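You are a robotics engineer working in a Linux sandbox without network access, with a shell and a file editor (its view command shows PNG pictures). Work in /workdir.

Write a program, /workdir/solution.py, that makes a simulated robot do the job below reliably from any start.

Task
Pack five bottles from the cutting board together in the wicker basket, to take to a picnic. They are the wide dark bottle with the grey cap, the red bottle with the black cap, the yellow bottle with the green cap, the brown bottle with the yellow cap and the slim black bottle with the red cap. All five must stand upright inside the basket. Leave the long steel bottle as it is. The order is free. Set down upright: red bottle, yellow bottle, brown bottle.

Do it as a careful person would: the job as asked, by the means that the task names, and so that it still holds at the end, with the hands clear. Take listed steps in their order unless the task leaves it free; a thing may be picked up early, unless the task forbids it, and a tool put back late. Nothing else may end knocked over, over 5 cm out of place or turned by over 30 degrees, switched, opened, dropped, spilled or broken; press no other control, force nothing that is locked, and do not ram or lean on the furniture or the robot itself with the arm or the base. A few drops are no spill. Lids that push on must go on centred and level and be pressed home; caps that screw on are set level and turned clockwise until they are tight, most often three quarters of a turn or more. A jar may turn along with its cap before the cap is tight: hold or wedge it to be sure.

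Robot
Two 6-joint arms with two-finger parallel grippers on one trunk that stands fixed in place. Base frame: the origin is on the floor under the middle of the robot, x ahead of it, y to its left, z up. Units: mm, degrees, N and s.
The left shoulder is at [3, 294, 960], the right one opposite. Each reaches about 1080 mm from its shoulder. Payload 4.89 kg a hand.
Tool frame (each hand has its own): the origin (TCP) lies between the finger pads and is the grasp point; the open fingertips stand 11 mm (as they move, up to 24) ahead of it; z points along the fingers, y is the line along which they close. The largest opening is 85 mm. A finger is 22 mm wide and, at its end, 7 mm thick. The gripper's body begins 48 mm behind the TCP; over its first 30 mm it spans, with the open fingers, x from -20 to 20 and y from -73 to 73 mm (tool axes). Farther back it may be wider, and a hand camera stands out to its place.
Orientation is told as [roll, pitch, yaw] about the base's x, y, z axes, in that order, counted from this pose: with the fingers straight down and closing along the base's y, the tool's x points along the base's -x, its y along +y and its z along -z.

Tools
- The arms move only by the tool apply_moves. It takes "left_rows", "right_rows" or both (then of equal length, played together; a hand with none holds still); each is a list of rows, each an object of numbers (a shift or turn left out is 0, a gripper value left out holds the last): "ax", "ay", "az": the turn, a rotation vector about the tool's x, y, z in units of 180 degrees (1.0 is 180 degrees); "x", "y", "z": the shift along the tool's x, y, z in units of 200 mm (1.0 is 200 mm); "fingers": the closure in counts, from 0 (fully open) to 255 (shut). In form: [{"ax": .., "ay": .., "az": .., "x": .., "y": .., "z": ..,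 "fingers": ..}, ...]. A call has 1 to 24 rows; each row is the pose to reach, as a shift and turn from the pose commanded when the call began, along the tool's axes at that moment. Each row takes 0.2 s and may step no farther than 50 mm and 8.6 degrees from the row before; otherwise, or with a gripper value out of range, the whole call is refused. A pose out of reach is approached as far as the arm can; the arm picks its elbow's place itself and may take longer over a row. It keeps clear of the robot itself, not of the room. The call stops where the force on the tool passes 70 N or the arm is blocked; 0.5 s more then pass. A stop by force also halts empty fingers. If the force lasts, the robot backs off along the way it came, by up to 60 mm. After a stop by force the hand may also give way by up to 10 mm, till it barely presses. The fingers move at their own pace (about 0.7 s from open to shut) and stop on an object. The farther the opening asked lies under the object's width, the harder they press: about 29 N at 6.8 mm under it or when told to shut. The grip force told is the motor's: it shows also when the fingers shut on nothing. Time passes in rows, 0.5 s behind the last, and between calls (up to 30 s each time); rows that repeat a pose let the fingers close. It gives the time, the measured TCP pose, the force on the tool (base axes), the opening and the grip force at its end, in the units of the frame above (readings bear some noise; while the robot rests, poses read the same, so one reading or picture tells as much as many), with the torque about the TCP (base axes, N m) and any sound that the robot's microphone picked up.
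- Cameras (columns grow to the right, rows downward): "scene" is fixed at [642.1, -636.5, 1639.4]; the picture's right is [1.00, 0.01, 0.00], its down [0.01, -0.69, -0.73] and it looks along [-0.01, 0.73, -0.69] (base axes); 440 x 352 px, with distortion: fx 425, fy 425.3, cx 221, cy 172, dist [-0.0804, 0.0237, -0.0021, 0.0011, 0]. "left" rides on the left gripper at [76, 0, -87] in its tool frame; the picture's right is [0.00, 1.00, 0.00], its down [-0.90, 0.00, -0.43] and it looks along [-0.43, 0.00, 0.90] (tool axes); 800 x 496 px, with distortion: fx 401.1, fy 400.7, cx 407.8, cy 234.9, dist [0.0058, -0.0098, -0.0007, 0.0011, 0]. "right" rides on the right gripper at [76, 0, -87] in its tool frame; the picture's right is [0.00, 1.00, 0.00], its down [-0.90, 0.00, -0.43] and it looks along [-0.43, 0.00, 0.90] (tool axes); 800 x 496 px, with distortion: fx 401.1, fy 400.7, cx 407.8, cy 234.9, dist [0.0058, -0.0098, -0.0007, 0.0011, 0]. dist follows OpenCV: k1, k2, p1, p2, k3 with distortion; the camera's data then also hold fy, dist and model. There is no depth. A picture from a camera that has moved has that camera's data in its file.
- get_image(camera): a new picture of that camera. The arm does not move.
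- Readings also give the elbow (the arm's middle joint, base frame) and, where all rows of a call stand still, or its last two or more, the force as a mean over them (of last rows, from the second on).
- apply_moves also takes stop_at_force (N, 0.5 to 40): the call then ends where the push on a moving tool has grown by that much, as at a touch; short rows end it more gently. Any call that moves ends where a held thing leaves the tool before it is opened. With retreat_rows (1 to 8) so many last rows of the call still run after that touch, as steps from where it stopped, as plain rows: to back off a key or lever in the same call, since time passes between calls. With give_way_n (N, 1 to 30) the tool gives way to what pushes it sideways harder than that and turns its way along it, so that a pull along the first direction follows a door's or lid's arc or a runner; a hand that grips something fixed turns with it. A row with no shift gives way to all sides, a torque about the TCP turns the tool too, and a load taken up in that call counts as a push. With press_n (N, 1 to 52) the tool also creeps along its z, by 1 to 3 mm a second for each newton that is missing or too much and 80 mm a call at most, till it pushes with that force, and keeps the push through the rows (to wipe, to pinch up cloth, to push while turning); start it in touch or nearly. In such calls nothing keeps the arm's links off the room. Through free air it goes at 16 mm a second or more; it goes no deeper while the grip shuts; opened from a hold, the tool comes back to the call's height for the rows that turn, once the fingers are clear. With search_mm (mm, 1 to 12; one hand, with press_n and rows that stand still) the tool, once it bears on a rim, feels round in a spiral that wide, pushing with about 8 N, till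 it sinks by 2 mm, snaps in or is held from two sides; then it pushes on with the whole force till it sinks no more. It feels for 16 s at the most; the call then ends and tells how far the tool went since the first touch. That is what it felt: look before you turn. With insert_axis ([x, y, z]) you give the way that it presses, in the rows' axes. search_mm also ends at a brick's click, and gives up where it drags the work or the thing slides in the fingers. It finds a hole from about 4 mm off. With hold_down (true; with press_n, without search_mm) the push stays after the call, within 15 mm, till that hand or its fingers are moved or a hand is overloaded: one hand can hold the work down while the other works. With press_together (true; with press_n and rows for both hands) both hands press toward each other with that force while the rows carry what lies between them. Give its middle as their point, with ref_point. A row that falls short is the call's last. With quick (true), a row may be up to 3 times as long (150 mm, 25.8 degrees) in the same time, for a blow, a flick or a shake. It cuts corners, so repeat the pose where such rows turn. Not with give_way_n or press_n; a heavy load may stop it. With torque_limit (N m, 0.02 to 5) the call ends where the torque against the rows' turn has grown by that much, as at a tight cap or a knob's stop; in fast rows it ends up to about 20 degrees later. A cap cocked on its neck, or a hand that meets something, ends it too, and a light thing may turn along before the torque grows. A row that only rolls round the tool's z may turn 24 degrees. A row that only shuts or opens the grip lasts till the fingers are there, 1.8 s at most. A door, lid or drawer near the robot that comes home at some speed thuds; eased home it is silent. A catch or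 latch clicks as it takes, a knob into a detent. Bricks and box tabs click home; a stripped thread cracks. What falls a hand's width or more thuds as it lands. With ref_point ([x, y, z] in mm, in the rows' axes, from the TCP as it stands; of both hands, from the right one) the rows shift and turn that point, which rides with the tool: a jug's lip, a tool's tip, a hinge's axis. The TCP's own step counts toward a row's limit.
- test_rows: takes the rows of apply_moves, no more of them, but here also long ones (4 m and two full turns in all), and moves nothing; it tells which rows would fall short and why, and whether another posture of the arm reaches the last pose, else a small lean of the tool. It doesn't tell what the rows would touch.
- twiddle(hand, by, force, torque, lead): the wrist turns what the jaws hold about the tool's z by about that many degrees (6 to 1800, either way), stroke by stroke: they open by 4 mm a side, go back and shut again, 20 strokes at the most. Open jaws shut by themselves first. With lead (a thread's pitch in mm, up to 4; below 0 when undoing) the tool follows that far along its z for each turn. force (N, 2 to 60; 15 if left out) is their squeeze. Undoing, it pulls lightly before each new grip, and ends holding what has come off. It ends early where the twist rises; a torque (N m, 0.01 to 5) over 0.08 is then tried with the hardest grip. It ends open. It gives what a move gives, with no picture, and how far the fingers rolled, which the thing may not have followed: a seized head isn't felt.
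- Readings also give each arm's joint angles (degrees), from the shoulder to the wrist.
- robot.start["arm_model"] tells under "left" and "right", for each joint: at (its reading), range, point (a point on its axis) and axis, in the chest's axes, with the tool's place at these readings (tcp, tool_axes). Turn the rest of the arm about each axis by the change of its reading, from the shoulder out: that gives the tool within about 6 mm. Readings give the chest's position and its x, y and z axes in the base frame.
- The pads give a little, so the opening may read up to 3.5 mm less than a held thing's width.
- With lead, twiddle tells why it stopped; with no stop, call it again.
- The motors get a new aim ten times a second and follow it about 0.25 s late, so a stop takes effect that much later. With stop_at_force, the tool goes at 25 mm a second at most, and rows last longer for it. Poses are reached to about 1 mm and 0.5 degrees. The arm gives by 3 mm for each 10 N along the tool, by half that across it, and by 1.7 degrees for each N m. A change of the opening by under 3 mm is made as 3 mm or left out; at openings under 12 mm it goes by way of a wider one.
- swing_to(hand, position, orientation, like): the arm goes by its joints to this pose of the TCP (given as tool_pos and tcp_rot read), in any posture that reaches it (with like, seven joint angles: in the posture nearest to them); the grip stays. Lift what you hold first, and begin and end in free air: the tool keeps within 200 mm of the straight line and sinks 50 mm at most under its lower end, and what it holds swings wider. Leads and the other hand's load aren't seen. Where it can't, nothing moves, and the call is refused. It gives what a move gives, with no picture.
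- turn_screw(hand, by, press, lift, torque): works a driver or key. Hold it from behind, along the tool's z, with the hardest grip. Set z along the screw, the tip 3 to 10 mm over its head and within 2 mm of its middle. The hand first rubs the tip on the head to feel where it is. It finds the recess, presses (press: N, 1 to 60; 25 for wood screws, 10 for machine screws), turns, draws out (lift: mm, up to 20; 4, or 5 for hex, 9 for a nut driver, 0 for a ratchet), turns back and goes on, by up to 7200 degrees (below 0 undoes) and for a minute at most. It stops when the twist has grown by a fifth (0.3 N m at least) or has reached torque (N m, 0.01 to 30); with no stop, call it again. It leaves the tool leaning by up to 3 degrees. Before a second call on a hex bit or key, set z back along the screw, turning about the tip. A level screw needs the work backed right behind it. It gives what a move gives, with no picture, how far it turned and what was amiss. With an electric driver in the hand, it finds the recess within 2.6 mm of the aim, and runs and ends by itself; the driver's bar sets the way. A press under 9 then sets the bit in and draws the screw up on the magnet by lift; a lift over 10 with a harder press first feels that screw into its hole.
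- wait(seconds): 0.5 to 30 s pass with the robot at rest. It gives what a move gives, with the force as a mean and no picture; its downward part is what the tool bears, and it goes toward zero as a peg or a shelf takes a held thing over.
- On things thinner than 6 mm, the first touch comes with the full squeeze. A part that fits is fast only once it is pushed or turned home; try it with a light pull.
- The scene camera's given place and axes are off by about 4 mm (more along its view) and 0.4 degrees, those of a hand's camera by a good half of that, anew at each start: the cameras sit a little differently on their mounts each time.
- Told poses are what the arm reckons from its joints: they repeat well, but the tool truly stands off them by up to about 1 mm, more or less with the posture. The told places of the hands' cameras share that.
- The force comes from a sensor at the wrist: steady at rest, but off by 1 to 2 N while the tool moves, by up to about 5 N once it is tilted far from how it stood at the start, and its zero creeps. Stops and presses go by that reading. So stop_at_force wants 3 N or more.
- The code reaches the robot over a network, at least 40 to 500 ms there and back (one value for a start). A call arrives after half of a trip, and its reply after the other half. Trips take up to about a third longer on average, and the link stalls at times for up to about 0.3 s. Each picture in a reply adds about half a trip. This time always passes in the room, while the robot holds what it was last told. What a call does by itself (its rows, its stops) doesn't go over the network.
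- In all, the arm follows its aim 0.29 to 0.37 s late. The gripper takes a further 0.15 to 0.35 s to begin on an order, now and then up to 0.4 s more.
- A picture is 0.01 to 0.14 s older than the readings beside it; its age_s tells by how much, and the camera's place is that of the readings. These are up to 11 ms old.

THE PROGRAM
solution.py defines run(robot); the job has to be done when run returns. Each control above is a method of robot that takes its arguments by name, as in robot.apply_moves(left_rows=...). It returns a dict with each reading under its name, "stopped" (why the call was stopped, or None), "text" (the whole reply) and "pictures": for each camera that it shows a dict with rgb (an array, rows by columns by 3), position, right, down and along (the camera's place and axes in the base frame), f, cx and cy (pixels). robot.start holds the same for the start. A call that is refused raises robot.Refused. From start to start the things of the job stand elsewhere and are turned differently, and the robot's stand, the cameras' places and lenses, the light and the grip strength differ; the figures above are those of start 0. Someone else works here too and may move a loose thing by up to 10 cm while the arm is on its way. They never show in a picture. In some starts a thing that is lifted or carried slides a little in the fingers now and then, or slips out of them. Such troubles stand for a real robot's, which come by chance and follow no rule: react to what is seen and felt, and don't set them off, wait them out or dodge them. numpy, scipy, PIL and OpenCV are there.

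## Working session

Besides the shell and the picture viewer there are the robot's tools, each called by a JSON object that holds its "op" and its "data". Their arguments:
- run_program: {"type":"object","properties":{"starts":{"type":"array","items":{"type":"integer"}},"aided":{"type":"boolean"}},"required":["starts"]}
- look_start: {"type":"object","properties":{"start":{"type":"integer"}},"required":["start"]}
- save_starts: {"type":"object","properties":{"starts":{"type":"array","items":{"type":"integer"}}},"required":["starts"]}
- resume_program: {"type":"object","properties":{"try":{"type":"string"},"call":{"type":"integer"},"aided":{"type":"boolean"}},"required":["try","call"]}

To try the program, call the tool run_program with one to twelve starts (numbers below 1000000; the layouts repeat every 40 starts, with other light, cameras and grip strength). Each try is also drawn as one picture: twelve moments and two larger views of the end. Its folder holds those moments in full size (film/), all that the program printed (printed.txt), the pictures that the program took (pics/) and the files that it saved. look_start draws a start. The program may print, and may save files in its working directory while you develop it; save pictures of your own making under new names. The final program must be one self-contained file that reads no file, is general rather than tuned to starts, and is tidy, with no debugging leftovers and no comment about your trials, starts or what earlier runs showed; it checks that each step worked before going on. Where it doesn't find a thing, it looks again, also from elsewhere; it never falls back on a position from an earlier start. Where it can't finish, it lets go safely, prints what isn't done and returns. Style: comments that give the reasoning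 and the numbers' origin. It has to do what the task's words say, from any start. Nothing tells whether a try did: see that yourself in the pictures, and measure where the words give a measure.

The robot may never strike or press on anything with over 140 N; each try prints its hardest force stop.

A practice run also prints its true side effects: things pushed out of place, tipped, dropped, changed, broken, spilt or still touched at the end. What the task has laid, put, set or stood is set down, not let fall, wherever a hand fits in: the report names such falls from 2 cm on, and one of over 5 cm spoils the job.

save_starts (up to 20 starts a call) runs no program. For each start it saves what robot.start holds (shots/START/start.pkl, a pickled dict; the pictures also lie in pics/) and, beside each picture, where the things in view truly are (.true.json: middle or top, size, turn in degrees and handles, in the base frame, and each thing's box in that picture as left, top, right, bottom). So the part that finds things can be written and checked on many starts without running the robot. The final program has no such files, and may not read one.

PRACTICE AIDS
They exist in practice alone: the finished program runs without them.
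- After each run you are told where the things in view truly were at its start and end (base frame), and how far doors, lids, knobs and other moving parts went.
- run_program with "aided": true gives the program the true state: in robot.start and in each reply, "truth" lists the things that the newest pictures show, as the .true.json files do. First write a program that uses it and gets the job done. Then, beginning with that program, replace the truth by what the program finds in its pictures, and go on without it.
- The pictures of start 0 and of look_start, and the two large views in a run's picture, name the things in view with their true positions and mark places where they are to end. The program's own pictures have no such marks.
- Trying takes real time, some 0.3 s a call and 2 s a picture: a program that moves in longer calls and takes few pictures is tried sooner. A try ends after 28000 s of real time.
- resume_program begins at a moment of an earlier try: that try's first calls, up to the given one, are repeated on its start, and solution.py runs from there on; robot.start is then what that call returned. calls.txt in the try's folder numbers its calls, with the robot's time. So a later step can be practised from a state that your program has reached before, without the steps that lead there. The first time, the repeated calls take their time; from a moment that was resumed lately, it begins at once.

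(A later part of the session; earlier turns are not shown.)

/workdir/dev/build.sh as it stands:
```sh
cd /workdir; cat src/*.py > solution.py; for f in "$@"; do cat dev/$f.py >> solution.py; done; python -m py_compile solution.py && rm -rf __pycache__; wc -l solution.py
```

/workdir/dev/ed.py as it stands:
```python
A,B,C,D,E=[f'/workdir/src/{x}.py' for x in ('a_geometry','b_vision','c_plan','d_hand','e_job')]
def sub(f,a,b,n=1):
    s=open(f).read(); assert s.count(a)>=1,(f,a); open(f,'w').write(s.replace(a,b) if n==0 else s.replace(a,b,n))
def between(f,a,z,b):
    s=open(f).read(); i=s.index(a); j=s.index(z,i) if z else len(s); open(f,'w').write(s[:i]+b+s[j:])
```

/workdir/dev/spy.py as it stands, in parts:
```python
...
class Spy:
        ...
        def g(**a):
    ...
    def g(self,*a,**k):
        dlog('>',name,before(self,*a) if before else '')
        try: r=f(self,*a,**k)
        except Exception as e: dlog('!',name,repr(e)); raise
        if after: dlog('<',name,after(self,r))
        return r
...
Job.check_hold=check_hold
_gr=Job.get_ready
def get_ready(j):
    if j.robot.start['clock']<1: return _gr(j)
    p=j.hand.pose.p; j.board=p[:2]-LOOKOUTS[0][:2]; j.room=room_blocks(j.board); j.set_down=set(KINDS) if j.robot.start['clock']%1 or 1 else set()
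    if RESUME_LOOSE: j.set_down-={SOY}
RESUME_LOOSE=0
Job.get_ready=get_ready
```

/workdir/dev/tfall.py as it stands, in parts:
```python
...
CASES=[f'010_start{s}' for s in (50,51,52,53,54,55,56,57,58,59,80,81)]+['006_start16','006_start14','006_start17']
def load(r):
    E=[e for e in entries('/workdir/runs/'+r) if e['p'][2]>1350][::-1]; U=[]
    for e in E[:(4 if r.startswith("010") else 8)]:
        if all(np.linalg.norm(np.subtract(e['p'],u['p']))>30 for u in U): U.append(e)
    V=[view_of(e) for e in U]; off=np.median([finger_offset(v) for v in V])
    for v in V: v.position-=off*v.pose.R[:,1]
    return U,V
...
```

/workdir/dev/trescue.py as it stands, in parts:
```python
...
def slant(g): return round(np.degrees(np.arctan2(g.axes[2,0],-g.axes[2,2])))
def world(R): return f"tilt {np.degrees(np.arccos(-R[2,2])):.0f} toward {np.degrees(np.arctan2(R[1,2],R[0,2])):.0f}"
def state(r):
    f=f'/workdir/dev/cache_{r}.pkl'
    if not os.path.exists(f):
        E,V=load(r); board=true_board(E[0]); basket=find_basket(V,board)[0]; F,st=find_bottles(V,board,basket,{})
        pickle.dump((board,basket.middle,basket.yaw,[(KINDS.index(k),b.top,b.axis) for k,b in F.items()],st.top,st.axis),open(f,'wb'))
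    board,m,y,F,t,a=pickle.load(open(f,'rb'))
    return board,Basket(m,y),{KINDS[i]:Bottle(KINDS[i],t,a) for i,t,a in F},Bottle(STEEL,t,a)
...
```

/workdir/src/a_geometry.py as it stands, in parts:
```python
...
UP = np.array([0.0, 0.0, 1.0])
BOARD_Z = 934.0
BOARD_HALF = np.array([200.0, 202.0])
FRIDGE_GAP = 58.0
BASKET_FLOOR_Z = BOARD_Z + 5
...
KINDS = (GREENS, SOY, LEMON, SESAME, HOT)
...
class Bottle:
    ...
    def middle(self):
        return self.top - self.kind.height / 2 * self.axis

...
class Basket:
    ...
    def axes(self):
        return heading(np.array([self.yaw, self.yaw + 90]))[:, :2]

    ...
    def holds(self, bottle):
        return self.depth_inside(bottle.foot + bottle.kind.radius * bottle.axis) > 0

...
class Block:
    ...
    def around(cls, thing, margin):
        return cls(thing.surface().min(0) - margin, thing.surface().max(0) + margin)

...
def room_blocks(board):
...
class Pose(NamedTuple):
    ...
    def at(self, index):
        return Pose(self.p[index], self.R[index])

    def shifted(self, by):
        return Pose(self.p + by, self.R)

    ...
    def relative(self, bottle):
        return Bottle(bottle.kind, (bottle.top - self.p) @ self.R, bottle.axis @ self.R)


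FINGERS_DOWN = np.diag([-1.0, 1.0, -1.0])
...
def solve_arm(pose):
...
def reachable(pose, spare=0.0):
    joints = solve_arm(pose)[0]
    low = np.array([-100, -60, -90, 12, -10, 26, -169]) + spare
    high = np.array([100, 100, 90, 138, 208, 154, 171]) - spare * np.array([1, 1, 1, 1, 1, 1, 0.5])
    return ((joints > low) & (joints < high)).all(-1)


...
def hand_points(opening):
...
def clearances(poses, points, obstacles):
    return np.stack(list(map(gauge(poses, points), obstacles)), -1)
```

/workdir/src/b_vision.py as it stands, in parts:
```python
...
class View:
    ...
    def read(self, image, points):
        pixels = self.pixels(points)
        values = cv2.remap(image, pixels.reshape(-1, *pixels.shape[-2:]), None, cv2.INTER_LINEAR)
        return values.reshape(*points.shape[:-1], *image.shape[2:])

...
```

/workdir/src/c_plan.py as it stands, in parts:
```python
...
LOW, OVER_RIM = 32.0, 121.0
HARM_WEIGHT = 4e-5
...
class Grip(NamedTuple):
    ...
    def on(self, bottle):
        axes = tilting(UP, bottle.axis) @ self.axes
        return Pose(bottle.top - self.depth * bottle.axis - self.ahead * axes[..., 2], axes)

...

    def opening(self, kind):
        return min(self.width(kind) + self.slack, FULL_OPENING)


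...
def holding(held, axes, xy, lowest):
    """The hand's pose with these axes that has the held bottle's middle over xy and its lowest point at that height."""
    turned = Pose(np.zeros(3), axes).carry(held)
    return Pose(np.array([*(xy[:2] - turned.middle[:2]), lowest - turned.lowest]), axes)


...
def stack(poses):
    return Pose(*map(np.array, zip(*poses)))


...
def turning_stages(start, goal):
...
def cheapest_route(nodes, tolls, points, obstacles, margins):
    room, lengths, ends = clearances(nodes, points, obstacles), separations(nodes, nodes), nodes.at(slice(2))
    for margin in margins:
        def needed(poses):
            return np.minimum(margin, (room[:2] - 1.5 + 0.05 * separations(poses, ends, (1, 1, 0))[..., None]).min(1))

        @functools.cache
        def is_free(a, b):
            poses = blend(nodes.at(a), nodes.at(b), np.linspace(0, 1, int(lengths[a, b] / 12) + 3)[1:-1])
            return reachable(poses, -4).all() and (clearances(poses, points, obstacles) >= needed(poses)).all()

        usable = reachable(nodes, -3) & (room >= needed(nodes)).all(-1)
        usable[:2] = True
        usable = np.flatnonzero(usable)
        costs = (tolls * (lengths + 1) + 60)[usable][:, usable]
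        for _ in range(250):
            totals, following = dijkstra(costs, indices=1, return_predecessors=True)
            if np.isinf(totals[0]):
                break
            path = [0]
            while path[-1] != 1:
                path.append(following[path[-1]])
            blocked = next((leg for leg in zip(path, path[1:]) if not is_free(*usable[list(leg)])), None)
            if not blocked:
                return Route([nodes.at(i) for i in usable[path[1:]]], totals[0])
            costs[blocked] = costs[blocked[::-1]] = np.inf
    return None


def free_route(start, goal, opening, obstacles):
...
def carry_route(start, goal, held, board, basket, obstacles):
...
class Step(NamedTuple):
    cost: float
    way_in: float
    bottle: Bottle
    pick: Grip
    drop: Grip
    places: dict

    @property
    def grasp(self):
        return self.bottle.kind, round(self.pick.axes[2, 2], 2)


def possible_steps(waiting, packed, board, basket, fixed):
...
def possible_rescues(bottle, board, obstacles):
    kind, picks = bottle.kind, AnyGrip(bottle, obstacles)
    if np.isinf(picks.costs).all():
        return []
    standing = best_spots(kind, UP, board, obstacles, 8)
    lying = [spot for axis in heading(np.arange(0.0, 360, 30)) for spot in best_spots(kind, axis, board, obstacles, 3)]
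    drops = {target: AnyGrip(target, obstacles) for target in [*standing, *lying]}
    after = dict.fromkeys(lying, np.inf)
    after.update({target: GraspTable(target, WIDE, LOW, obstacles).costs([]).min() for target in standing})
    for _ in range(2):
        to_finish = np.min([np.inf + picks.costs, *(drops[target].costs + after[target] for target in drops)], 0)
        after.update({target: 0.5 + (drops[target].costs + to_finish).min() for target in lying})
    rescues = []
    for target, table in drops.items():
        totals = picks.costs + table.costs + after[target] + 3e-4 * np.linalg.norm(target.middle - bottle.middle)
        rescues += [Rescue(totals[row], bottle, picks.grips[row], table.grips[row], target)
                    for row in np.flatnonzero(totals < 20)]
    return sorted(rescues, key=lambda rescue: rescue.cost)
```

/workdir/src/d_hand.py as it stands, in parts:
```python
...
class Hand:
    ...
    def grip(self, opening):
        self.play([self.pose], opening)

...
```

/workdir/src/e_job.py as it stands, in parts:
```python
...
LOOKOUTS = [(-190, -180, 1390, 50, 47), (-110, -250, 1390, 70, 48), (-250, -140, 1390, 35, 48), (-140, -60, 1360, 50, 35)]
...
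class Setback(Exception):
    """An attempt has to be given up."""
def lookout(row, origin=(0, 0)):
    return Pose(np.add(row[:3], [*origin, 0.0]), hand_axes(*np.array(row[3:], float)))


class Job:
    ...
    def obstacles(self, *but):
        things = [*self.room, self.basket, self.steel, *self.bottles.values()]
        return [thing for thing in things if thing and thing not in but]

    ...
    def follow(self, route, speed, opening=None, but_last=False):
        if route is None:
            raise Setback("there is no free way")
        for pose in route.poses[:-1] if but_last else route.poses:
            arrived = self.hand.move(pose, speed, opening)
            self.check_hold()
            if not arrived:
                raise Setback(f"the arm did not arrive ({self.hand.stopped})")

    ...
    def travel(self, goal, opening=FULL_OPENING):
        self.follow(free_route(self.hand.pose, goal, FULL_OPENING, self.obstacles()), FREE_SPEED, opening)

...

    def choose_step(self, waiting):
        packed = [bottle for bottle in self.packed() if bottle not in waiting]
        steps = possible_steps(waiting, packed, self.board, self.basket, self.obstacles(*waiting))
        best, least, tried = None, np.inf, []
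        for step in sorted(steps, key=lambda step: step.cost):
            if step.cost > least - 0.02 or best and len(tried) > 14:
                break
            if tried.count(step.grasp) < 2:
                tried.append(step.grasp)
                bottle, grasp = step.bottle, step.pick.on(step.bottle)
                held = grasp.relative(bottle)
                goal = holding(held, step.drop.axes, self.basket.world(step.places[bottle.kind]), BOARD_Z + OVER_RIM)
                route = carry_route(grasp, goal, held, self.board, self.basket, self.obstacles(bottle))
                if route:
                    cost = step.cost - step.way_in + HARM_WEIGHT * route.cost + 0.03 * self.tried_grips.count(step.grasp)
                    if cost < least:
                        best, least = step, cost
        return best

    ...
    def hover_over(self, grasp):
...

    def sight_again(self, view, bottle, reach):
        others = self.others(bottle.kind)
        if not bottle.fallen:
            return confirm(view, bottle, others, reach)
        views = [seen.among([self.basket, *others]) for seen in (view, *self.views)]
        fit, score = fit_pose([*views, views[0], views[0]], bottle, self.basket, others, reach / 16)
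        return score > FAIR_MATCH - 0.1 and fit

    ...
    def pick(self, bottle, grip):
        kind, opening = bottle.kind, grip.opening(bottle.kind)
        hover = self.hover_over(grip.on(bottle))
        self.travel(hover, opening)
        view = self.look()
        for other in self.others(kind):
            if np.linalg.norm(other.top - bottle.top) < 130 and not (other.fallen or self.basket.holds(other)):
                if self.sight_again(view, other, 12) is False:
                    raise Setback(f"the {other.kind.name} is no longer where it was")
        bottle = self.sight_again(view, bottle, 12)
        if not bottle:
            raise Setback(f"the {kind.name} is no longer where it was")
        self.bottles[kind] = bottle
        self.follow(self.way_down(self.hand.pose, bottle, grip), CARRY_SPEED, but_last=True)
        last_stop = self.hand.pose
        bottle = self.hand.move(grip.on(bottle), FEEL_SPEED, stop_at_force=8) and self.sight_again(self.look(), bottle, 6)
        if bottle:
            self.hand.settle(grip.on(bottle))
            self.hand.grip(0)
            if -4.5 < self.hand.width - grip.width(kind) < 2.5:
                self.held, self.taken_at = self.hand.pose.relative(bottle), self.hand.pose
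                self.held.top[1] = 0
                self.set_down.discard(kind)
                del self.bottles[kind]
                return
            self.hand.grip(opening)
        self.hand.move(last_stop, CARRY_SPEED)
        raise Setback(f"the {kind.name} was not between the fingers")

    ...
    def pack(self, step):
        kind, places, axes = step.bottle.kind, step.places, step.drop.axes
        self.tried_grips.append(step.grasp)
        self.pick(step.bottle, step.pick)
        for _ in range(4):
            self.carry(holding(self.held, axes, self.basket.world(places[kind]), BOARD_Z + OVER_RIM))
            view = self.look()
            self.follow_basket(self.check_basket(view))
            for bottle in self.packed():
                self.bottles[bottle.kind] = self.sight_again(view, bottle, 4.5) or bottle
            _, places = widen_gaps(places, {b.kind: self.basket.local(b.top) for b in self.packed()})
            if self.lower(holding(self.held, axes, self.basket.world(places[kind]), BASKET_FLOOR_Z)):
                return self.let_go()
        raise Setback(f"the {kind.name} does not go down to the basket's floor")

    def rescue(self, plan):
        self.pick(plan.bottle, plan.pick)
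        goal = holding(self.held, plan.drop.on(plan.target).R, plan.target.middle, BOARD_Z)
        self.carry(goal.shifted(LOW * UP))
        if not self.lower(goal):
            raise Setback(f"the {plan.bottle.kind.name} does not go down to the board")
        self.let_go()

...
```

View /workdir/runs/011_start56/film.png

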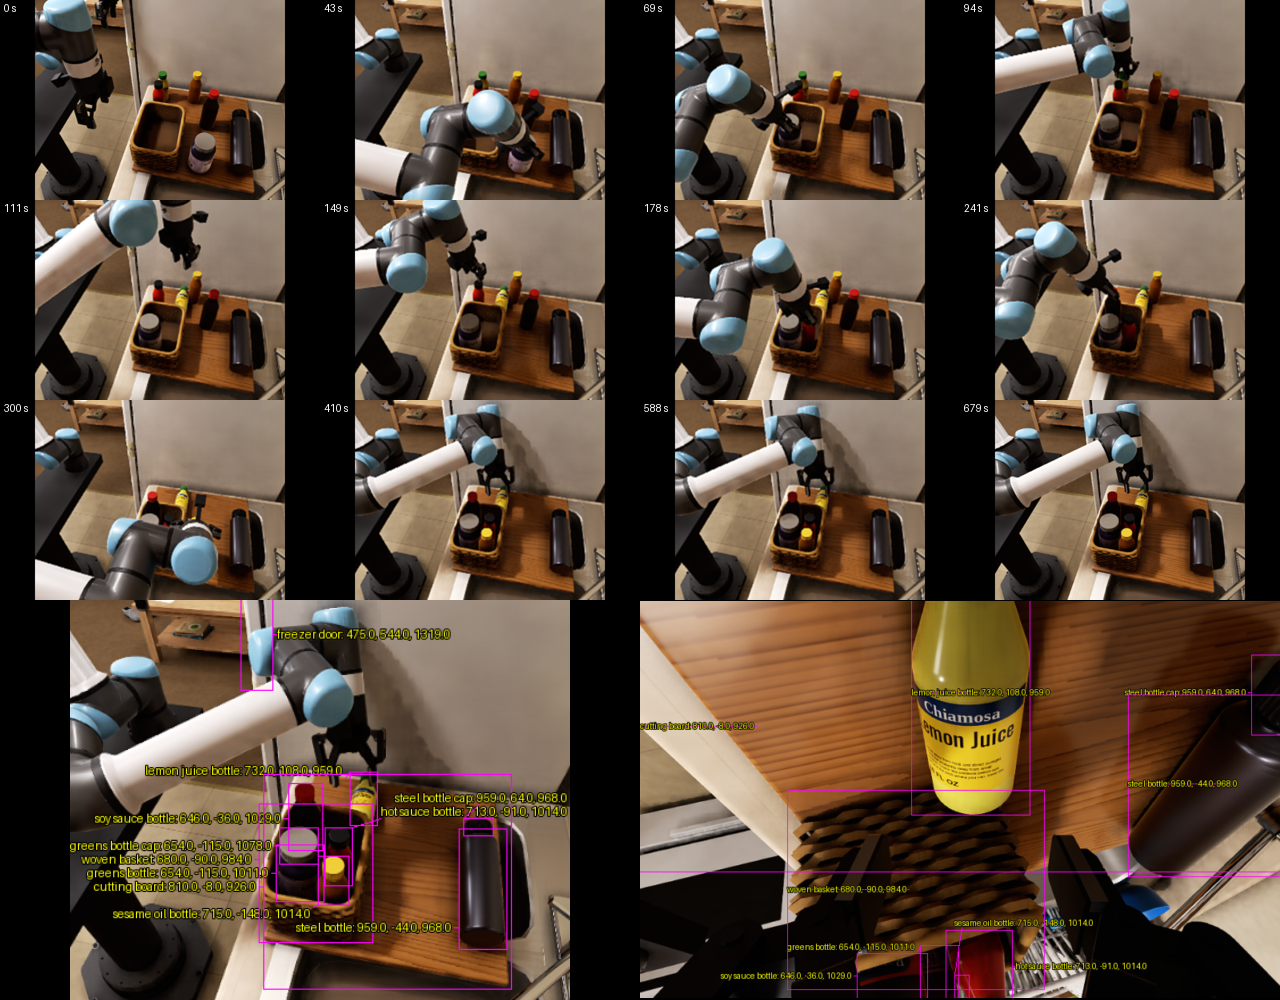

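```bash
cd /workdir && grep "< survey" runs/011_start56/dev.log | head -1 | cut -c1-200; python - <<'E'
import glob,re
for f in sorted(glob.glob('/workdir/src/*.py')): exec(open(f).read())
np.set_printoptions(precision=0,suppress=True,linewidth=200)
for l in open('runs/011_start56/dev.log'):
    if 'blocked' in l and 'apply_moves' in l:
        p,o=[np.array(eval(re.search(k+r'=(\[.*?\])',l).group(1))) for k in (' p',' o')]
        P=Pose(p,Rotation.from_euler('xyz',o,degrees=True).as_matrix()@FINGERS_DOWN)
        j,L=solve_arm(P); H=P.p+hand_points(64.)@P.R.T
        print(j,'wrist',L[0],'knuckle',L[5],'max link y',L[:,1].max().round(),'hand y',H[:,1].max().round())
E
grep -n "" runs/011_start56/calls.txt | sed -n '84,86p' | cut -c1-300
```

```text
< survey views 4 off 0.70 board [799.6 -11.6] basket err (array([-3.1, -1.8]), np.float64(-0.3)) wide[-3.3 -2.5  1. ] slim[-5.6 -5.2  0. ] brown[-4.3 -5.3  0. ] red[-0.8 -4.5  0. ] yellow[-3.9 -6.1  0
[ 37.  60.   0.  17.  70. 120. 135.] wrist [ 655.  204. 1257.] knuckle [ 569.  152. 1260.] max link y 204.0 hand y 235.0
[ 37.  61.   0.  15.  69. 120. 135.] wrist [ 656.  204. 1258.] knuckle [ 570.  152. 1262.] max link y 204.0 hand y 235.0
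[ 36.  58.   0.  21.  72. 121. 134.] wrist [ 658.  193. 1259.] knuckle [ 571.  141. 1262.] max link y 193.0 hand y 221.0
[ 37.  61.   0.  15.  69. 120. 135.] wrist [ 656.  205. 1258.] knuckle [ 570.  152. 1261.] max link y 205.0 hand y 236.0
[ 37.  62.   0.  13.  68. 120. 135.] wrist [ 659.  204. 1259.] knuckle [ 572.  152. 1262.] max link y 204.0 hand y 235.0
[ 37.  60.   0.  17.  70. 120. 135.] wrist [ 654.  204. 1257.] knuckle [ 568.  151. 1260.] max link y 204.0 hand y 235.0
[ 37.  60.   0.  16.  70. 120. 135.] wrist [ 654.  204. 1259.] knuckle [ 568.  152. 1262.] max link y 204.0 hand y 235.0
[ 36.  58.   0.  22.  73. 121. 134.] wrist [ 658.  194. 1255.] knuckle [ 571.  142. 1257.] max link y 194.0 hand y 222.0
[ 37.  61.   0.  14.  69. 121. 135.] wrist [ 658.  204. 1259.] knuckle [ 572.  151. 1262.] max link y 204.0 hand y 232.0
[ 37.  59.   0.  19.  71. 120. 135.] wrist [ 652.  204. 1256.] knuckle [ 566.  151. 1259.] max link y 204.0 hand y 235.0
[ 37.  59.   0.  18.  71. 120. 135.] wrist [ 652.  204. 1257.] knuckle [ 566.  151. 1260.] max link y 204.0 hand y 235.0
84:84 220.2 s apply_moves
85:85 222.4 s apply_moves
86:86 224.9 s apply_moves
```

View /workdir/runs/011_start56/film/11_679s.png

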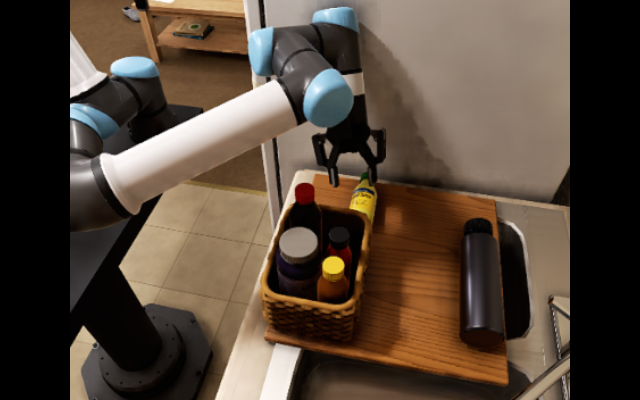

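```bash
cd /workdir && python - <<'X'
import sys; sys.path.insert(0,'dev')
from ed import *
sub(A,"FRIDGE_GAP = 58.0","FRIDGE_GAP = 48.0")
sub(C,"""    for margin in margins:
        def needed""","""    if room[1].min() < -2:
        return None
    for margin in margins:
        def needed""")
sub(C,"""    def opening(self, kind):
""","""    def label(self, kind):
        return kind, self.depth, round(self.axes[2, 2], 2)

    def opening(self, kind):
""")
sub(C,"""    places: dict

    @property
    def grasp(self):
        return self.bottle.kind, round(self.pick.axes[2, 2], 2)
""","""    places: dict
""")
between(E,"    def choose_step(","    def sight_again(",'''    def hover_over(self, bottle, grip):
        grasp, height = grip.on(bottle), max(other.top[2] for other in self.bottles.values()) + 35
        backs = [grasp.shifted(-back * grasp.R[:, 2]) for back in (*range(60, 200, 20), 30, 0)]
        hovers = stack([back.shifted(max(height - back.p[2], 0) * UP) for back in backs] + backs[:3])
        room = clearances(hovers, hand_points(grip.opening(bottle.kind)), self.obstacles()).min(-1)
        good = np.flatnonzero(reachable(hovers, 3) & (room > 12))
        return hovers.at(good[0]) if len(good) else None

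    def way_down(self, hover, bottle, grip):
        return hover and free_route(hover, grip.on(bottle), grip.opening(bottle.kind), self.obstacles())

    def rehearse(self, bottle, grip, axes, xy, level):
        grasp = grip.on(bottle)
        held = grasp.relative(bottle)
        return self.way_down(self.hover_over(bottle, grip), bottle, grip) and carry_route(
            grasp, holding(held, axes, xy, BOARD_Z + level), held, self.board, self.basket, self.obstacles(bottle))

    def tries(self, plan):
        return self.tried_grips.count(plan.pick.label(plan.bottle.kind))

    def choose_step(self, waiting):
        packed = [bottle for bottle in self.packed() if bottle not in waiting]
        steps = possible_steps(waiting, packed, self.board, self.basket, self.obstacles(*waiting))
        best, least, rehearsed = None, np.inf, []
        for step in sorted(steps, key=lambda step: step.cost):
            if step.cost > least - 0.02 or best and len(rehearsed) > 14:
                break
            kind = step.bottle.kind
            if rehearsed.count(step.pick.label(kind)) < 2:
                rehearsed.append(step.pick.label(kind))
                route = self.rehearse(step.bottle, step.pick, step.drop.axes, self.basket.world(step.places[kind]), OVER_RIM)
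                cost = step.cost - step.way_in + HARM_WEIGHT * route.cost + 0.03 * self.tries(step) if route else np.inf
                if cost < least:
                    best, least = step, cost
        return best

    def choose_rescue(self, bottles, most=np.inf):
        for bottle in bottles:
            plans = [plan for plan in possible_rescues(bottle, self.board, self.obstacles(bottle)) if plan.cost < most]
            rehearsed = []
            for plan in sorted(plans, key=lambda plan: plan.cost + 0.3 * self.tries(plan)):
                if rehearsed.count(plan.pick.label(bottle.kind)) < 3 and len(rehearsed) < 40:
                    rehearsed.append(plan.pick.label(bottle.kind))
                    if self.rehearse(bottle, plan.pick, plan.drop.on(plan.target).R, plan.target.middle, LOW):
                        return plan
        return None

''')
sub(E,"""        hover = self.hover_over(grip.on(bottle))
        self.travel(hover, opening)
""","""        self.tried_grips.append(grip.label(kind))
        self.travel(self.hover_over(bottle, grip), opening)
""")
sub(E,"        self.tried_grips.append(step.grasp)\n","")
sub(E,"""raise Setback(f"the arm did not arrive ({self.hand.stopped})")""","""raise Setback("the arm was stopped on its way")""")
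sub(C,"    return sorted(rescues, key=lambda rescue: rescue.cost)","    return rescues")
X
cat > dev/trescue2.py <<'E'
import sys,time; sys.path.insert(0,'/workdir/dev')
from trescue import *
def do(r):
    j=Job.__new__(Job); j.tried_grips=[]; j.board,j.basket,F,st=state(r); j.room=room_blocks(j.board); j.steel=Block.around(st,10); out=r
    for b,which in itertools.product(F.values(),(0,1)):
        if not b.fallen or which and j.basket.holds(b): continue
        j.bottles={k:o for k,o in F.items() if o is b or not which or j.basket.holds(o)}; t0=time.time(); s=j.choose_rescue([b])
        out+=f"\n  {which} {b.kind.name}"+(f" cost {s.cost:.2f} depth {s.pick.depth:.0f}/{s.pick.ahead:.0f} slant {slant(s.pick)} pick {world(s.pick.on(b).R)} drop {world(s.drop.on(s.target).R)} target {s.target.middle[:2]} axis {s.target.axis*100}" if s else ' NONE')+f' {time.time()-t0:.0f}s'
    return out
if __name__=='__main__':
    with Pool(2) as p:
        for o in p.imap(do,[c for c in CASES if c not in ('010_start50','010_start52','010_start54','010_start81')]): print(o,flush=True)
E
sh dev/build.sh spy; export OMP_NUM_THREADS=1; time python dev/trescue2.py
```

```text
1474 solution.py
010_start51
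  0 yellow bottle cost 3.08 depth 63/16 slant 110 pick tilt 20 toward 66 drop tilt 20 toward -60 target [840. -48.] axis [ 50. -87.   0.] 9s
  1 yellow bottle cost 2.03 depth 63/16 slant -90 pick tilt 15 toward -24 drop tilt 15 toward 90 target [720. 172.] axis [-100.    0.    0.] 6s
010_start53
  0 yellow bottle cost 0.84 depth 10/8 slant 30 pick tilt 1 toward 4 drop tilt 30 toward 0 target [820. -88.] axis [  0.   0. 100.] 10s
  1 yellow bottle cost 0.84 depth 10/8 slant 30 pick tilt 1 toward 4 drop tilt 30 toward 0 target [820. -88.] axis [  0.   0. 100.] 8s
010_start55
  0 brown bottle NONE 6s
  1 brown bottle cost 1.88 depth 68/8 slant 100 pick tilt 10 toward 66 drop tilt 10 toward 120 target [760.  82.] axis [-50.  87.   0.] 6s
010_start56
  0 yellow bottle NONE 0s
  1 yellow bottle cost 1.98 depth 63/16 slant 100 pick tilt 5 toward 89 drop tilt 18 toward 124 target [720. 122.] axis [-100.    0.    0.] 6s
010_start57
  0 red bottle cost 2.69 depth 120/16 slant -90 pick tilt 15 toward -8 drop tilt 15 toward 0 target [770. 112.] axis [  -0. -100.    0.] 9s
  1 red bottle cost 2.34 depth 68/16 slant 100 pick tilt 17 toward 28 drop tilt 18 toward 94 target [770. 152.] axis [-87.  50.   0.] 6s
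010_start58
  0 red bottle cost 3.06 depth 120/16 slant 100 pick tilt 4 toward 63 drop tilt 10 toward 90 target [660.  52.] axis [  0. 100.   0.] 7s
  1 red bottle cost 2.00 depth 68/8 slant 100 pick tilt 4 toward 63 drop tilt 10 toward -180 target [720.  72.] axis [-100.    0.    0.] 6s
010_start59
  0 yellow bottle NONE 0s
010_start80
  0 red bottle NONE 19s
  0 slim black bottle cost 0.82 depth 10/8 slant -10 pick tilt 37 toward -4 drop tilt 10 toward -75 target [ 820. -188.] axis [  0.   0. 100.] 10s
006_start16
  0 yellow bottle cost 1.81 depth 63/8 slant -100 pick tilt 10 toward 39 drop tilt 10 toward 120 target [760.  82.] axis [-50.  87.   0.] 9s
  1 yellow bottle cost 1.81 depth 63/8 slant -100 pick tilt 10 toward 39 drop tilt 10 toward 120 target [760.  82.] axis [-50.  87.   0.] 10s
006_start14
  0 wide dark bottle cost 0.79 depth 6/8 slant 40 pick tilt 5 toward 36 drop tilt 40 toward 30 target [ 820. -138.] axis [  0.   0. 100.] 8s
  0 red bottle cost 2.88 depth 120/16 slant -100 pick tilt 18 toward 3 drop tilt 18 toward 94 target [780. 102.] axis [-87.  50.   0.] 9s
  1 red bottle cost 2.88 depth 120/16 slant -100 pick tilt 18 toward 3 drop tilt 18 toward 94 target [780. 102.] axis [-87.  50.   0.] 9s
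006_start17
  0 slim black bottle cost 2.71 depth 144/16 slant -110 pick tilt 25 toward 58 drop tilt 20 toward -30 target [790. 132.] axis [ 87. -50.   0.] 8s
  1 slim black bottle cost 2.71 depth 144/16 slant -110 pick tilt 25 toward 58 drop tilt 20 toward -30 target [790. 132.] axis [ 87. -50.   0.] 8s
real	1m24.583s
user	2m45.585s
sys	0m1.544s
```

```bash
cd /workdir && python - <<'E'
s=open('/workdir/dev/spy.py').read()
i=s.index("_gr=Job.get_ready")
s=s[:i]+'''_gr=Job.get_ready
def get_ready(j):
    _gr(j)
    if j.robot.start['clock']>1: j.set_down=set(KINDS)-set(LOOSE)
LOOSE=[]
Job.get_ready=get_ready
'''
open('/workdir/dev/spy.py','w').write(s)
E
sh dev/build.sh spy; grep -n "\[8[0-3]\]" runs/011_start56/dev.log | cut -c1-120; sed -n '126,131p' runs/011_start56/calls.txt
```

```text
1473 solution.py
176:    [80] apply_moves t=333.4 p=[549.3, -151.6, 1390.6] o=[-0.1, 48.1, -145.1] w=85.3 F=[2.7, 1.2, -2.5] T=[0.0, -0.0
177:    [81] picture 23
179:    [82] apply_moves t=336.2 p=[659.6, -71.7, 1359.0] o=[0.1, 34.9, -129.7] w=85.3 F=[1.4, 0.3, -1.8] T=[0.01, 0.0, 
180:    [83] picture 24
126 333.4 s apply_moves
127 333.5 s get_image
128 336.2 s apply_moves
129 336.3 s get_image
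130 365.4 s apply_moves
131 366.5 s apply_moves
```

{"op": "resume_program", "data": {"try": "011_start56", "call": 128, "aided": true}}

```text
start 56: the program ran to its end; ended at 755 s after 117 calls; force stops 0; side effects: lemon juice bottle tipped; picture: runs/012_start56/film.png
truly, at the start (base frame, mm): greens bottle middle [828.0, -149.0, 1005.0], turned 174.0 degrees; woven basket top [680.0, -90.0, 939.0], turned -90.0 degrees; hot sauce bottle middle [645.0, 60.0, 1009.0], turned -90.0 degrees; lemon juice bottle middle [647.0, 125.0, 1004.0], turned 0.0 degrees; sesame oil bottle middle [778.0, 140.0, 1009.0], turned 144.0 degrees; soy sauce bottle middle [841.0, 21.0, 1024.0], turned 174.0 degrees; woven basket middle [680.0, -90.0, 984.0], turned -90.0 degrees; greens bottle cap middle [829.0, -149.0, 1072.0], turned 174.0 degrees; freezer door middle [475.0, 544.0, 1319.0], turned to 0.0 degrees (shut 0.0, open 115.0); cutting board middle [810.0, -8.0, 926.0], turned -90.0 degrees
truly, at the end (base frame, mm): greens bottle middle [654.0, -115.0, 1011.0], turned 174.0 degrees; hot sauce bottle middle [712.0, -91.0, 1014.0], turned -110.0 degrees; lemon juice bottle middle [774.0, 60.0, 958.0], turned 30.0 degrees; sesame oil bottle middle [713.0, -150.0, 1014.0], turned 174.0 degrees; soy sauce bottle middle [646.0, -40.0, 1029.0], turned 174.0 degrees; greens bottle cap middle [654.0, -115.0, 1078.0], turned 174.0 degrees; freezer door middle [475.0, 544.0, 1319.0], turned to 0.0 degrees (shut 0.0, open 115.0)
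truly, parts that move: freezer door turns from 0 (shut) to 115 (open) degrees: 0 at the start, 0 to 0 on the way, 0 at the end; faucet spout turns from 0 (shut) to 95 (open) degrees: 0 at the start, 0 to 0 on the way, 0 at the end; faucet lever turns from 0 (shut) to 32 (open) degrees: -0 at the start, -0 to -0 on the way, -0 at the end
Looking again: there is no free way.
Looking again: there is no free way.
Looking again: there is no free way.
Looking again: there is no free way.
Stopping: there is no free way.
Not packed: yellow bottle.
```

```bash
cd /workdir && grep -v "confirm\|rim score\|picture" runs/012_start56/dev.log | sed -n '1,70p' | cut -c1-210
```

```text
    [1] apply_moves t=337.4 p=[660.0, -72.6, 1358.3] o=[-0.2, 35.1, -129.7] w=84.8 F=[1.9, 0.4, -1.7] T=[0.0, 0.06, 0.03]  
    [2] swing_to t=338.9 p=[599.8, -160.2, 1370.1] o=[-0.2, 46.9, -135.0] w=84.8 F=[2.5, 1.1, -2.7] T=[0.03, -0.05, 0.02]  
> survey 
    [4] apply_moves t=340.7 p=[614.1, -192.0, 1390.1] o=[0.1, 47.2, -130.3] w=84.8 F=[2.0, 1.4, -2.8] T=[0.02, -0.1, -0.04]  
    [6] apply_moves t=343.0 p=[694.0, -261.5, 1389.9] o=[0.0, 48.1, -110.0] w=84.8 F=[1.4, 0.8, -2.8] T=[0.09, -0.05, 0.05]  
    [8] apply_moves t=345.9 p=[553.6, -152.6, 1389.7] o=[0.1, 47.9, -144.5] w=84.8 F=[2.7, 0.7, -2.5] T=[0.04, -0.05, 0.0]  
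    [10] apply_moves t=348.6 p=[664.2, -72.5, 1359.7] o=[-0.1, 34.8, -130.4] w=84.8 F=[1.9, 0.3, -1.9] T=[0.02, 0.05, 0.04]  
< survey views 4 off 0.70 board [804. -12.] basket err (array([-3. , -1.8]), np.float64(-0.2)) slim[-2.8 -2.4  0. ] brown[-3.9 -5.1  0. ] red[-3.6 -2.4  0. ] wide[-3.6 -2.2  1. ] yellow[-3.5 -5.9  0. ] lean 90 
> choose_rescue 
< choose_rescue None
> choose_step 
< choose_step brown bottle cost 1.258 pick (-90, 50) drop (-60, 50) at [-59.5 -34.7]
> pick 
    [12] apply_moves t=372.9 p=[774.8, 82.7, 1154.8] o=[0.2, 50.0, -89.7] w=55.9 F=[0.7, -0.6, -2.9] T=[0.24, -0.03, 0.07]  
    [14] apply_moves t=377.7 p=[778.0, 131.4, 1079.0] o=[0.1, 50.0, -89.7] w=55.9 F=[1.5, -0.7, -3.1] T=[0.27, 0.06, 0.16]  
    [16] apply_moves t=379.3 p=[778.9, 132.2, 1079.0] o=[0.1, 50.0, -90.2] w=55.9 F=[1.1, -0.6, -3.0] T=[0.26, 0.0, 0.11]  
    [17] apply_moves t=381.7 p=[778.9, 132.2, 1079.0] o=[0.2, 50.0, -90.2] w=31.2 F=[0.9, -0.7, -3.0] T=[0.28, -0.04, 0.09]  
< pick err [-1.3  0.9 -1.6] w 31.2
    [18] apply_moves t=384.0 p=[778.4, 131.6, 1110.9] o=[0.1, 50.0, -90.3] w=31.2 F=[1.0, 0.0, -5.4] T=[0.23, -0.01, 0.09]  
      truth sesame oil bottle [778.0, 140.0, 1009.0] -> [778.0, 139.0, 1041.0] tilt 1 yaw 144.0
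    [19] apply_moves t=386.6 p=[828.5, 83.1, 1110.6] o=[0.1, 50.0, -90.3] w=31.2 F=[0.9, 0.3, -4.9] T=[0.15, 0.0, 0.08]  
      truth sesame oil bottle [778.0, 139.0, 1041.0] -> [828.0, 91.0, 1041.0] tilt 0 yaw 144.0
    [20] apply_moves t=391.9 p=[793.0, -120.1, 1111.3] o=[0.1, 50.0, -90.3] w=31.2 F=[0.9, 0.5, -4.7] T=[0.12, -0.01, 0.08]  
      truth sesame oil bottle [828.0, 91.0, 1041.0] -> [793.0, -112.0, 1041.0] tilt 0 yaw 144.0
    [21] apply_moves t=394.9 p=[793.4, -119.8, 1199.7] o=[0.1, 50.0, -90.2] w=31.2 F=[1.8, -0.1, -5.3] T=[0.23, 0.07, 0.17]  
      truth sesame oil bottle [793.0, -112.0, 1041.0] -> [793.0, -112.0, 1130.0] tilt 0 yaw 144.0
    [22] apply_moves t=398.1 p=[711.6, -157.8, 1199.8] o=[0.1, 50.0, -90.2] w=31.2 F=[1.1, 1.1, -5.0] T=[0.09, 0.01, 0.11]  
      truth sesame oil bottle [793.0, -112.0, 1130.0] -> [711.0, -150.0, 1130.0] tilt 0 yaw 144.0
    [23] apply_moves t=401.2 p=[714.4, -156.1, 1200.3] o=[0.5, 49.8, -59.9] w=31.2 F=[-0.2, -0.8, -4.1] T=[0.13, 0.02, -0.01]  
> lower aim [ 715.1 -151.3  939.1] local [-59.5 -34.5] basket err (array([ 0.6, -1.8]), np.float64(0.0)) held err [ 1.5 -1.1]
    [25] apply_moves t=403.0 p=[718.4, -155.7, 1200.4] o=[-0.3, 50.0, -60.0] w=31.2 F=[-1.1, -0.2, -4.5] T=[0.11, -0.04, -0.07]  
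      truth sesame oil bottle [710.0, -150.0, 1130.0] -> [714.0, -150.0, 1130.0] tilt 1 yaw 174.0
    [26] apply_moves t=407.8 p=[718.6, -156.0, 1105.8] o=[-0.2, 50.0, -59.9] w=31.2 F=[-0.3, -0.5, -3.7] T=[0.08, -0.01, 0.01]  
      truth sesame oil bottle [714.0, -150.0, 1130.0] -> [714.0, -150.0, 1036.0] tilt 1 yaw 174.0
    [27] apply_moves t=412.1 p=[717.9, -155.8, 1084.5] o=[-0.2, 50.0, -60.0] w=31.2 F=[-0.4, -1.1, -2.5] T=[0.19, 0.06, -0.02] stopped in row 19 (right hand): the force on the tool changed by as much as was ask
      truth sesame oil bottle [714.0, -150.0, 1036.0] -> [713.0, -150.0, 1014.0] tilt 1 yaw 174.0
< lower True foot [ 714.4 -151.2  939.5]
    [28] apply_moves t=413.4 p=[718.0, -155.8, 1084.5] o=[-0.2, 50.0, -60.0] w=45.5 F=[0.3, -0.7, -2.7] T=[0.18, 0.11, 0.03]  
      truth sesame oil bottle [713.0, -150.0, 1014.0] -> [713.0, -150.0, 1014.0] tilt 0 yaw 174.0
    [29] apply_moves t=416.4 p=[717.9, -156.1, 1169.6] o=[-0.2, 50.0, -60.0] w=45.5 F=[-0.6, -0.7, -3.1] T=[0.22, 0.06, -0.04]  
> survey 
    [30] apply_moves t=420.4 p=[612.3, -192.6, 1389.0] o=[0.1, 47.1, -130.3] w=85.3 F=[3.0, 0.8, -3.1] T=[0.09, -0.01, 0.09]  
    [32] apply_moves t=423.1 p=[694.6, -262.0, 1389.8] o=[0.0, 48.0, -109.9] w=85.3 F=[2.0, 0.6, -3.1] T=[0.15, -0.01, 0.14]  
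    [34] apply_moves t=426.1 p=[553.6, -152.0, 1391.1] o=[-0.2, 48.2, -145.3] w=85.3 F=[2.5, 0.9, -2.9] T=[0.05, -0.12, -0.03]  
    [36] apply_moves t=428.9 p=[664.3, -71.9, 1359.4] o=[0.2, 34.9, -129.9] w=85.3 F=[1.4, 0.4, -2.0] T=[0.02, 0.0, 0.01]  
< survey views 4 off 0.73 board [804. -12.] basket err (array([-3. , -1.5]), np.float64(-0.2)) slim[-2.3 -4.   0. ] brown[-3.7 -2.6  0. ] red[-3.3 -2.7  0. ] wide[-3.2 -2.9  1. ] yellow[-3.6 -5.8  0. ] lean 90 
> choose_rescue 
< choose_rescue None
> choose_step 
< choose_step None
> choose_rescue 
< choose_rescue yellow bottle cost 1.95 depth 63/8.0 slant 90 target [774.  58. 959.] [-50.   86.6   0. ]
> pick 
    [38] apply_moves t=460.8 p=[727.0, 110.6, 1027.0] o=[0.0, 0.0, -89.9] w=64.5 F=[0.2, -0.8, 0.3] T=[0.11, 0.01, 0.01]  
      refit yellow bottle (array([-1.2, -5.3,  0. ]), 90, array([  0.2, 100. ,   0. ]))
    [40] apply_moves t=464.9 p=[731.2, 109.9, 967.0] o=[0.0, 0.0, -89.9] w=64.5 F=[0.2, -0.1, 0.2] T=[0.01, 0.02, 0.01]  
      refit yellow bottle (array([-3. , -5.3,  0. ]), 90, array([  2., 100.,   0.]))
    [42] apply_moves t=466.7 p=[728.9, 109.3, 967.5] o=[-1.1, 0.1, -91.3] w=64.5 F=[0.0, -0.5, -0.6] T=[0.06, 0.01, 0.0]  
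    [43] apply_moves t=468.7 p=[728.9, 109.6, 967.9] o=[-1.0, 0.1, -91.2] w=48.1 F=[-0.1, -0.3, 2.1] T=[0.05, -0.04, 0.01]  
      truth lemon juice bottle [732.0, 108.0, 959.0] -> [729.0, 108.0, 959.0] tilt 90 yaw 1.0
< pick err [-5.3 -0.2 -0. ] w 48.1
    [44] apply_moves t=472.2 p=[725.3, 108.2, 999.5] o=[-0.2, 0.4, -60.2] w=48.1 F=[0.2, -0.3, -3.1] T=[0.06, 0.04, 0.02]  
      truth lemon juice bottle [729.0, 108.0, 959.0] -> [726.0, 107.0, 990.0] tilt 89 yaw 30.0
    [45] apply_moves t=474.8 p=[770.6, 64.2, 999.8] o=[0.1, -0.2, -59.8] w=48.1 F=[0.2, 0.0, -2.9] T=[0.01, 0.05, 0.01]  
      truth lemon juice bottle [726.0, 107.0, 990.0] -> [771.0, 63.0, 990.0] tilt 90 yaw 31.0
> lower aim [809.   -2.6 959.1] local [  89.4 -131.8] basket err (array([-3. , -1.5]), np.float64(-0.2)) held err [-32.1  55.7]
    [46] apply_moves t=476.1 p=[770.6, 64.4, 1000.2] o=[0.1, -0.1, -60.3] w=48.1 F=[0.3, -0.1, -2.7] T=[0.03, 0.07, 0.03]  
    [47] apply_moves t=477.7 p=[770.5, 63.5, 989.7] o=[0.1, -0.1, -59.8] w=48.1 F=[0.0, -0.3, -2.4] T=[0.06, 0.01, 0.02]  
      truth lemon juice bottle [771.0, 63.0, 991.0] -> [771.0, 63.0, 980.0] tilt 90 yaw 31.0
    [48] apply_moves t=482.1 p=[770.3, 64.0, 967.9] o=[0.0, -0.2, -59.8] w=47.6 F=[0.6, -0.8, -1.7] T=[0.09, 0.03, 0.04] stopped in row 19 (right hand): the force on the tool changed by as much as was asked; th
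```

```bash
cd /workdir && grep -v "confirm\|rim score\|picture" runs/012_start56/dev.log | sed -n '71,104p' | cut -c1-230
```

```text
      truth lemon juice bottle [771.0, 63.0, 980.0] -> [771.0, 63.0, 958.0] tilt 90 yaw 31.0
< lower True foot [809.1  -2.5 959.4]
    [49] apply_moves t=483.5 p=[769.9, 63.9, 968.3] o=[-0.3, -0.1, -60.1] w=64.0 F=[0.3, -0.1, -0.4] T=[0.01, 0.03, 0.01]  
    [50] apply_moves t=486.0 p=[769.9, 63.5, 1032.8] o=[-0.3, -0.1, -60.1] w=64.0 F=[-0.3, -0.2, -0.7] T=[0.03, -0.03, 0.01]  
> survey 
    [51] apply_moves t=488.7 p=[662.0, 83.3, 1123.1] o=[-0.3, -0.1, -60.1] w=85.3 F=[0.9, -0.2, -0.6] T=[0.04, 0.12, 0.02]  
    [52] apply_moves t=493.1 p=[614.5, -192.7, 1389.4] o=[-0.6, 47.1, -130.2] w=85.3 F=[2.5, 1.4, -3.1] T=[0.05, -0.07, 0.04]  
    [54] apply_moves t=495.6 p=[693.0, -262.5, 1389.8] o=[0.5, 48.0, -109.9] w=85.3 F=[1.8, 1.2, -3.3] T=[0.11, -0.05, 0.08]  
    [56] apply_moves t=498.5 p=[554.6, -152.1, 1390.6] o=[-0.2, 47.9, -145.1] w=85.3 F=[2.8, 0.6, -2.4] T=[0.05, -0.06, 0.03]  
    [58] apply_moves t=501.2 p=[664.0, -71.6, 1359.7] o=[0.2, 34.9, -129.7] w=85.3 F=[1.1, 0.8, -1.9] T=[-0.03, -0.04, -0.02]  
< survey views 4 off 0.73 board [804. -12.] basket err (array([-3. , -1.8]), np.float64(0.0)) slim[-2.6 -4.   0. ] brown[-4.  -2.6  0. ] red[-3.6 -2.7  0. ] wide[-3.5 -2.9  1. ] yellow[-3.4 -5.8  1. ] lean 90 axis [-50.3  86.4   0
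> choose_rescue 
< choose_rescue None
> choose_step 
< choose_step None
> choose_rescue 
< choose_rescue yellow bottle cost 1.86 depth 63/8.0 slant -80 target [774.  58. 959.] [-50.   86.6   0. ]
> pick 
! pick Setback('there is no free way')
    [60] apply_moves t=531.4 p=[664.1, -71.8, 1419.9] o=[0.2, 34.9, -129.7] w=85.3 F=[2.2, 0.7, -3.0] T=[0.06, 0.03, 0.04]  
> survey 
    [61] apply_moves t=533.6 p=[591.5, -171.6, 1389.2] o=[-0.2, 47.0, -130.4] w=85.3 F=[2.3, 1.1, -2.4] T=[0.03, -0.03, 0.04]  
    [63] apply_moves t=536.3 p=[671.8, -241.7, 1389.9] o=[0.1, 48.1, -110.0] w=85.3 F=[1.8, 0.8, -3.0] T=[0.12, -0.03, 0.1]  
    [65] apply_moves t=539.2 p=[531.7, -132.2, 1390.3] o=[-0.3, 48.0, -144.9] w=85.3 F=[2.9, 0.7, -2.6] T=[0.06, -0.04, 0.02]  
    [67] apply_moves t=541.9 p=[642.6, -52.2, 1360.0] o=[0.2, 35.0, -129.8] w=85.3 F=[1.8, 0.3, -2.5] T=[0.08, 0.01, 0.05]  
< survey views 4 off 0.70 board [804. -12.] basket err (array([-2.9, -2.2]), np.float64(-0.2)) slim[-2.9 -3.7  0. ] brown[-4.3 -2.6  0. ] red[-3.6 -2.7  0. ] wide[-3.8 -2.6  1. ] yellow[-3.6 -5.6  1. ] lean 90 axis [-50.5  86.3   
> choose_rescue 
< choose_rescue None
> choose_step 
< choose_step None
> choose_rescue 
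< choose_rescue yellow bottle cost 1.84 depth 63/8.0 slant -80 target [774.  58. 959.] [-50.   86.6   0. ]
> pick 
! pick Setback('there is no free way')
```

```bash
cd /workdir && cat > dev/tr5.py <<'E'
import sys,time; sys.path.insert(0,'/workdir/dev')
from trescue import *
r=sys.argv[1]
j=Job.__new__(Job); j.tried_grips=[]; j.board,j.basket,j.bottles,st=state(r); j.room=room_blocks(j.board); j.steel=Block.around(st,10)
b=[b for b in j.bottles.values() if b.fallen][0]; print(b.middle,b.axis*100,len(j.bottles))
L=lookout(LOOKOUTS[3],j.board); seen=[]
for s in sorted(possible_rescues(b,j.board,j.obstacles(b)),key=lambda s:s.cost):
    key=s.pick.label(b.kind)
    if seen.count(key)>=1: continue
    seen.append(key); g=s.pick.on(b); h=j.hover_over(b,s.pick); held=g.relative(b); d=s.drop.on(s.target)
    w=j.way_down(h,b,s.pick); c=carry_route(g,holding(held,d.R,s.target.middle,BOARD_Z+LOW),held,j.board,j.basket,j.obstacles(b)); t=h and free_route(L,h,85.3,j.obstacles())
    print(f"{s.cost:.2f} d {s.pick.depth:.0f}/{s.pick.ahead:.0f} sl {slant(s.pick)} pick {world(g.R)} q{solve_arm(g)[0][3:]} drop {world(d.R)} q{solve_arm(d)[0][3:]} T {s.target.middle[:2]} {s.target.axis*100} hover {h and h.p-g.p} way {bool(w)} carry {bool(c)} travel {bool(t)}")
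    if len(seen)>11: break
E
sed -i 's/E\[:(4 if r.startswith("010") else 8)\]/E[:(8 if r<"010" else 4)]/' dev/tfall.py; export OMP_NUM_THREADS=1; python dev/tr5.py 012_start56
```

```text
[769.  53. 959.] [-48.  88.   0.] 5
0.67 d 63/8 sl 70 pick tilt 20 toward -61 q[ 29.  87. 110.  92.] drop tilt 70 toward 0 q[  84.  193.  130. -162.] T [680. 122.] [  0.   0. 100.] hover None way False carry True travel False
0.81 d 63/8 sl 60 pick tilt 30 toward -61 q[ 27.  85. 120.  96.] drop tilt 60 toward 0 q[  84.  177.  125. -156.] T [680. 122.] [  0.   0. 100.] hover None way False carry True travel False
1.00 d 10/8 sl -80 pick tilt 10 toward -61 q[ 26.  85. 100. -87.] drop tilt 80 toward -0 q[ 81. 204. 133.   9.] T [680. 122.] [  0.   0. 100.] hover None way False carry True travel False
1.74 d 10/16 sl -70 pick tilt 25 toward -26 q[ 50. 112. 112. -83.] drop tilt 70 toward -15 q[ 84. 179. 143.  29.] T [680.  62.] [  0.   0. 100.] hover [-23.  11. 180.] way True carry True travel False
1.87 d 63/8 sl -80 pick tilt 10 toward -61 q[ 31.  88. 100. -91.] drop tilt 10 toward -30 q[  26.   91.   99. -120.] T [780. 102.] [-87.  50.   0.] hover [-5.  9. 59.] way True carry True travel False
2.31 d 63/8 sl 90 pick tilt 0 toward -151 q[33. 89. 90. 86.] drop tilt 0 toward -120 q[44. 94. 90. 58.] T [720.  82.] [-87.  50.   0.] hover [ 0.  0. 60.] way True carry True travel True
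2.41 d 10/8 sl 90 pick tilt 0 toward -151 q[30. 87. 90. 90.] drop tilt 0 toward -120 q[26. 85. 90. 61.] T [780. 102.] [-87.  50.   0.] hover None way False carry True travel False
2.62 d 10/8 sl 100 pick tilt 10 toward 119 q[33. 88. 80. 87.] drop tilt 10 toward 150 q[44. 88. 81. 59.] T [720.  82.] [-87.  50.   0.] hover [ 5. -9. 59.] way True carry True travel True
2.67 d 10/16 sl 110 pick tilt 20 toward 119 q[35. 88. 70. 84.] drop tilt 20 toward 150 q[36. 78. 73. 55.] T [720.  82.] [-87.  50.   0.] hover [ 10. -18.  56.] way True carry True travel True
3.31 d 10/16 sl 120 pick tilt 30 toward 119 q[37. 87. 60. 80.] drop tilt 30 toward 150 q[27. 66. 66. 50.] T [720.  82.] [-87.  50.   0.] hover [ 14. -26.  52.] way True carry True travel True
```

```bash
cd /workdir && cat > dev/tr6.py <<'E'
import sys,time; sys.path.insert(0,'/workdir/dev')
from trescue import *
j=Job.__new__(Job); j.tried_grips=[]; j.board,j.basket,j.bottles,st=state('012_start56'); j.room=room_blocks(j.board); j.steel=Block.around(st,10)
b=[b for b in j.bottles.values() if b.fallen][0]
L=lookout(LOOKOUTS[3],j.board)
s=[s for s in sorted(possible_rescues(b,j.board,j.obstacles(b)),key=lambda s:s.cost) if slant(s.pick)==-80 and s.pick.depth>20][0]
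h=j.hover_over(b,s.pick)
for R in turning_stages(L,h):
    for drop in (0,100,170,230):
        P=Pose(L.p-drop*UP,R); print(drop,solve_arm(P)[0],reachable(P,-3),clearances(P,hand_points(85.3),j.obstacles()).min().round())
print(h.p,clearances(h,hand_points(85.3),j.obstacles()))
E
python dev/tr6.py
```

```text
0 [ 12.  14.   0.  55.  98.  69. 147.] True 44.0
100 [ 12.  11.   0.  74. 114.  69. 147.] True 44.0
170 [ 12.  11.   0.  84. 124.  69. 147.] True 44.0
230 [ 12.  12.   0.  91. 133.  69. 147.] True -5.0
0 [15. 24.  0. 35. 79. 80. 64.] True 44.0
100 [15. 17.  0. 60. 97. 80. 64.] True 44.0
170 [ 15.  16.   0.  72. 108.  80.  64.] True 44.0
230 [ 15.  16.   0.  81. 116.  80.  64.] True 16.0
0 [ 19.  42.   0.   0.  52.  90. -17.] False 44.0
100 [ 19.  25.   0.  45.  80.  90. -17.] True 44.0
170 [ 19.  22.   0.  59.  92.  90. -17.] True 44.0
230 [ 19.  22.   0.  69. 101.  90. -17.] True -4.0
0 [ 22.  43.   0.   0.  44. 100. -96.] False 44.0
100 [ 22.  37.   0.  23.  61. 100. -96.] True 44.0
170 [ 22.  30.   0.  45.  76. 100. -96.] True 44.0
230 [ 22.  29.   0.  57.  86. 100. -96.] True 25.0
[ 760.   70. 1026.] [ 79.  84. 264. 210. 213.  21.  91.  74.  63.  82.  82.  44.]
```

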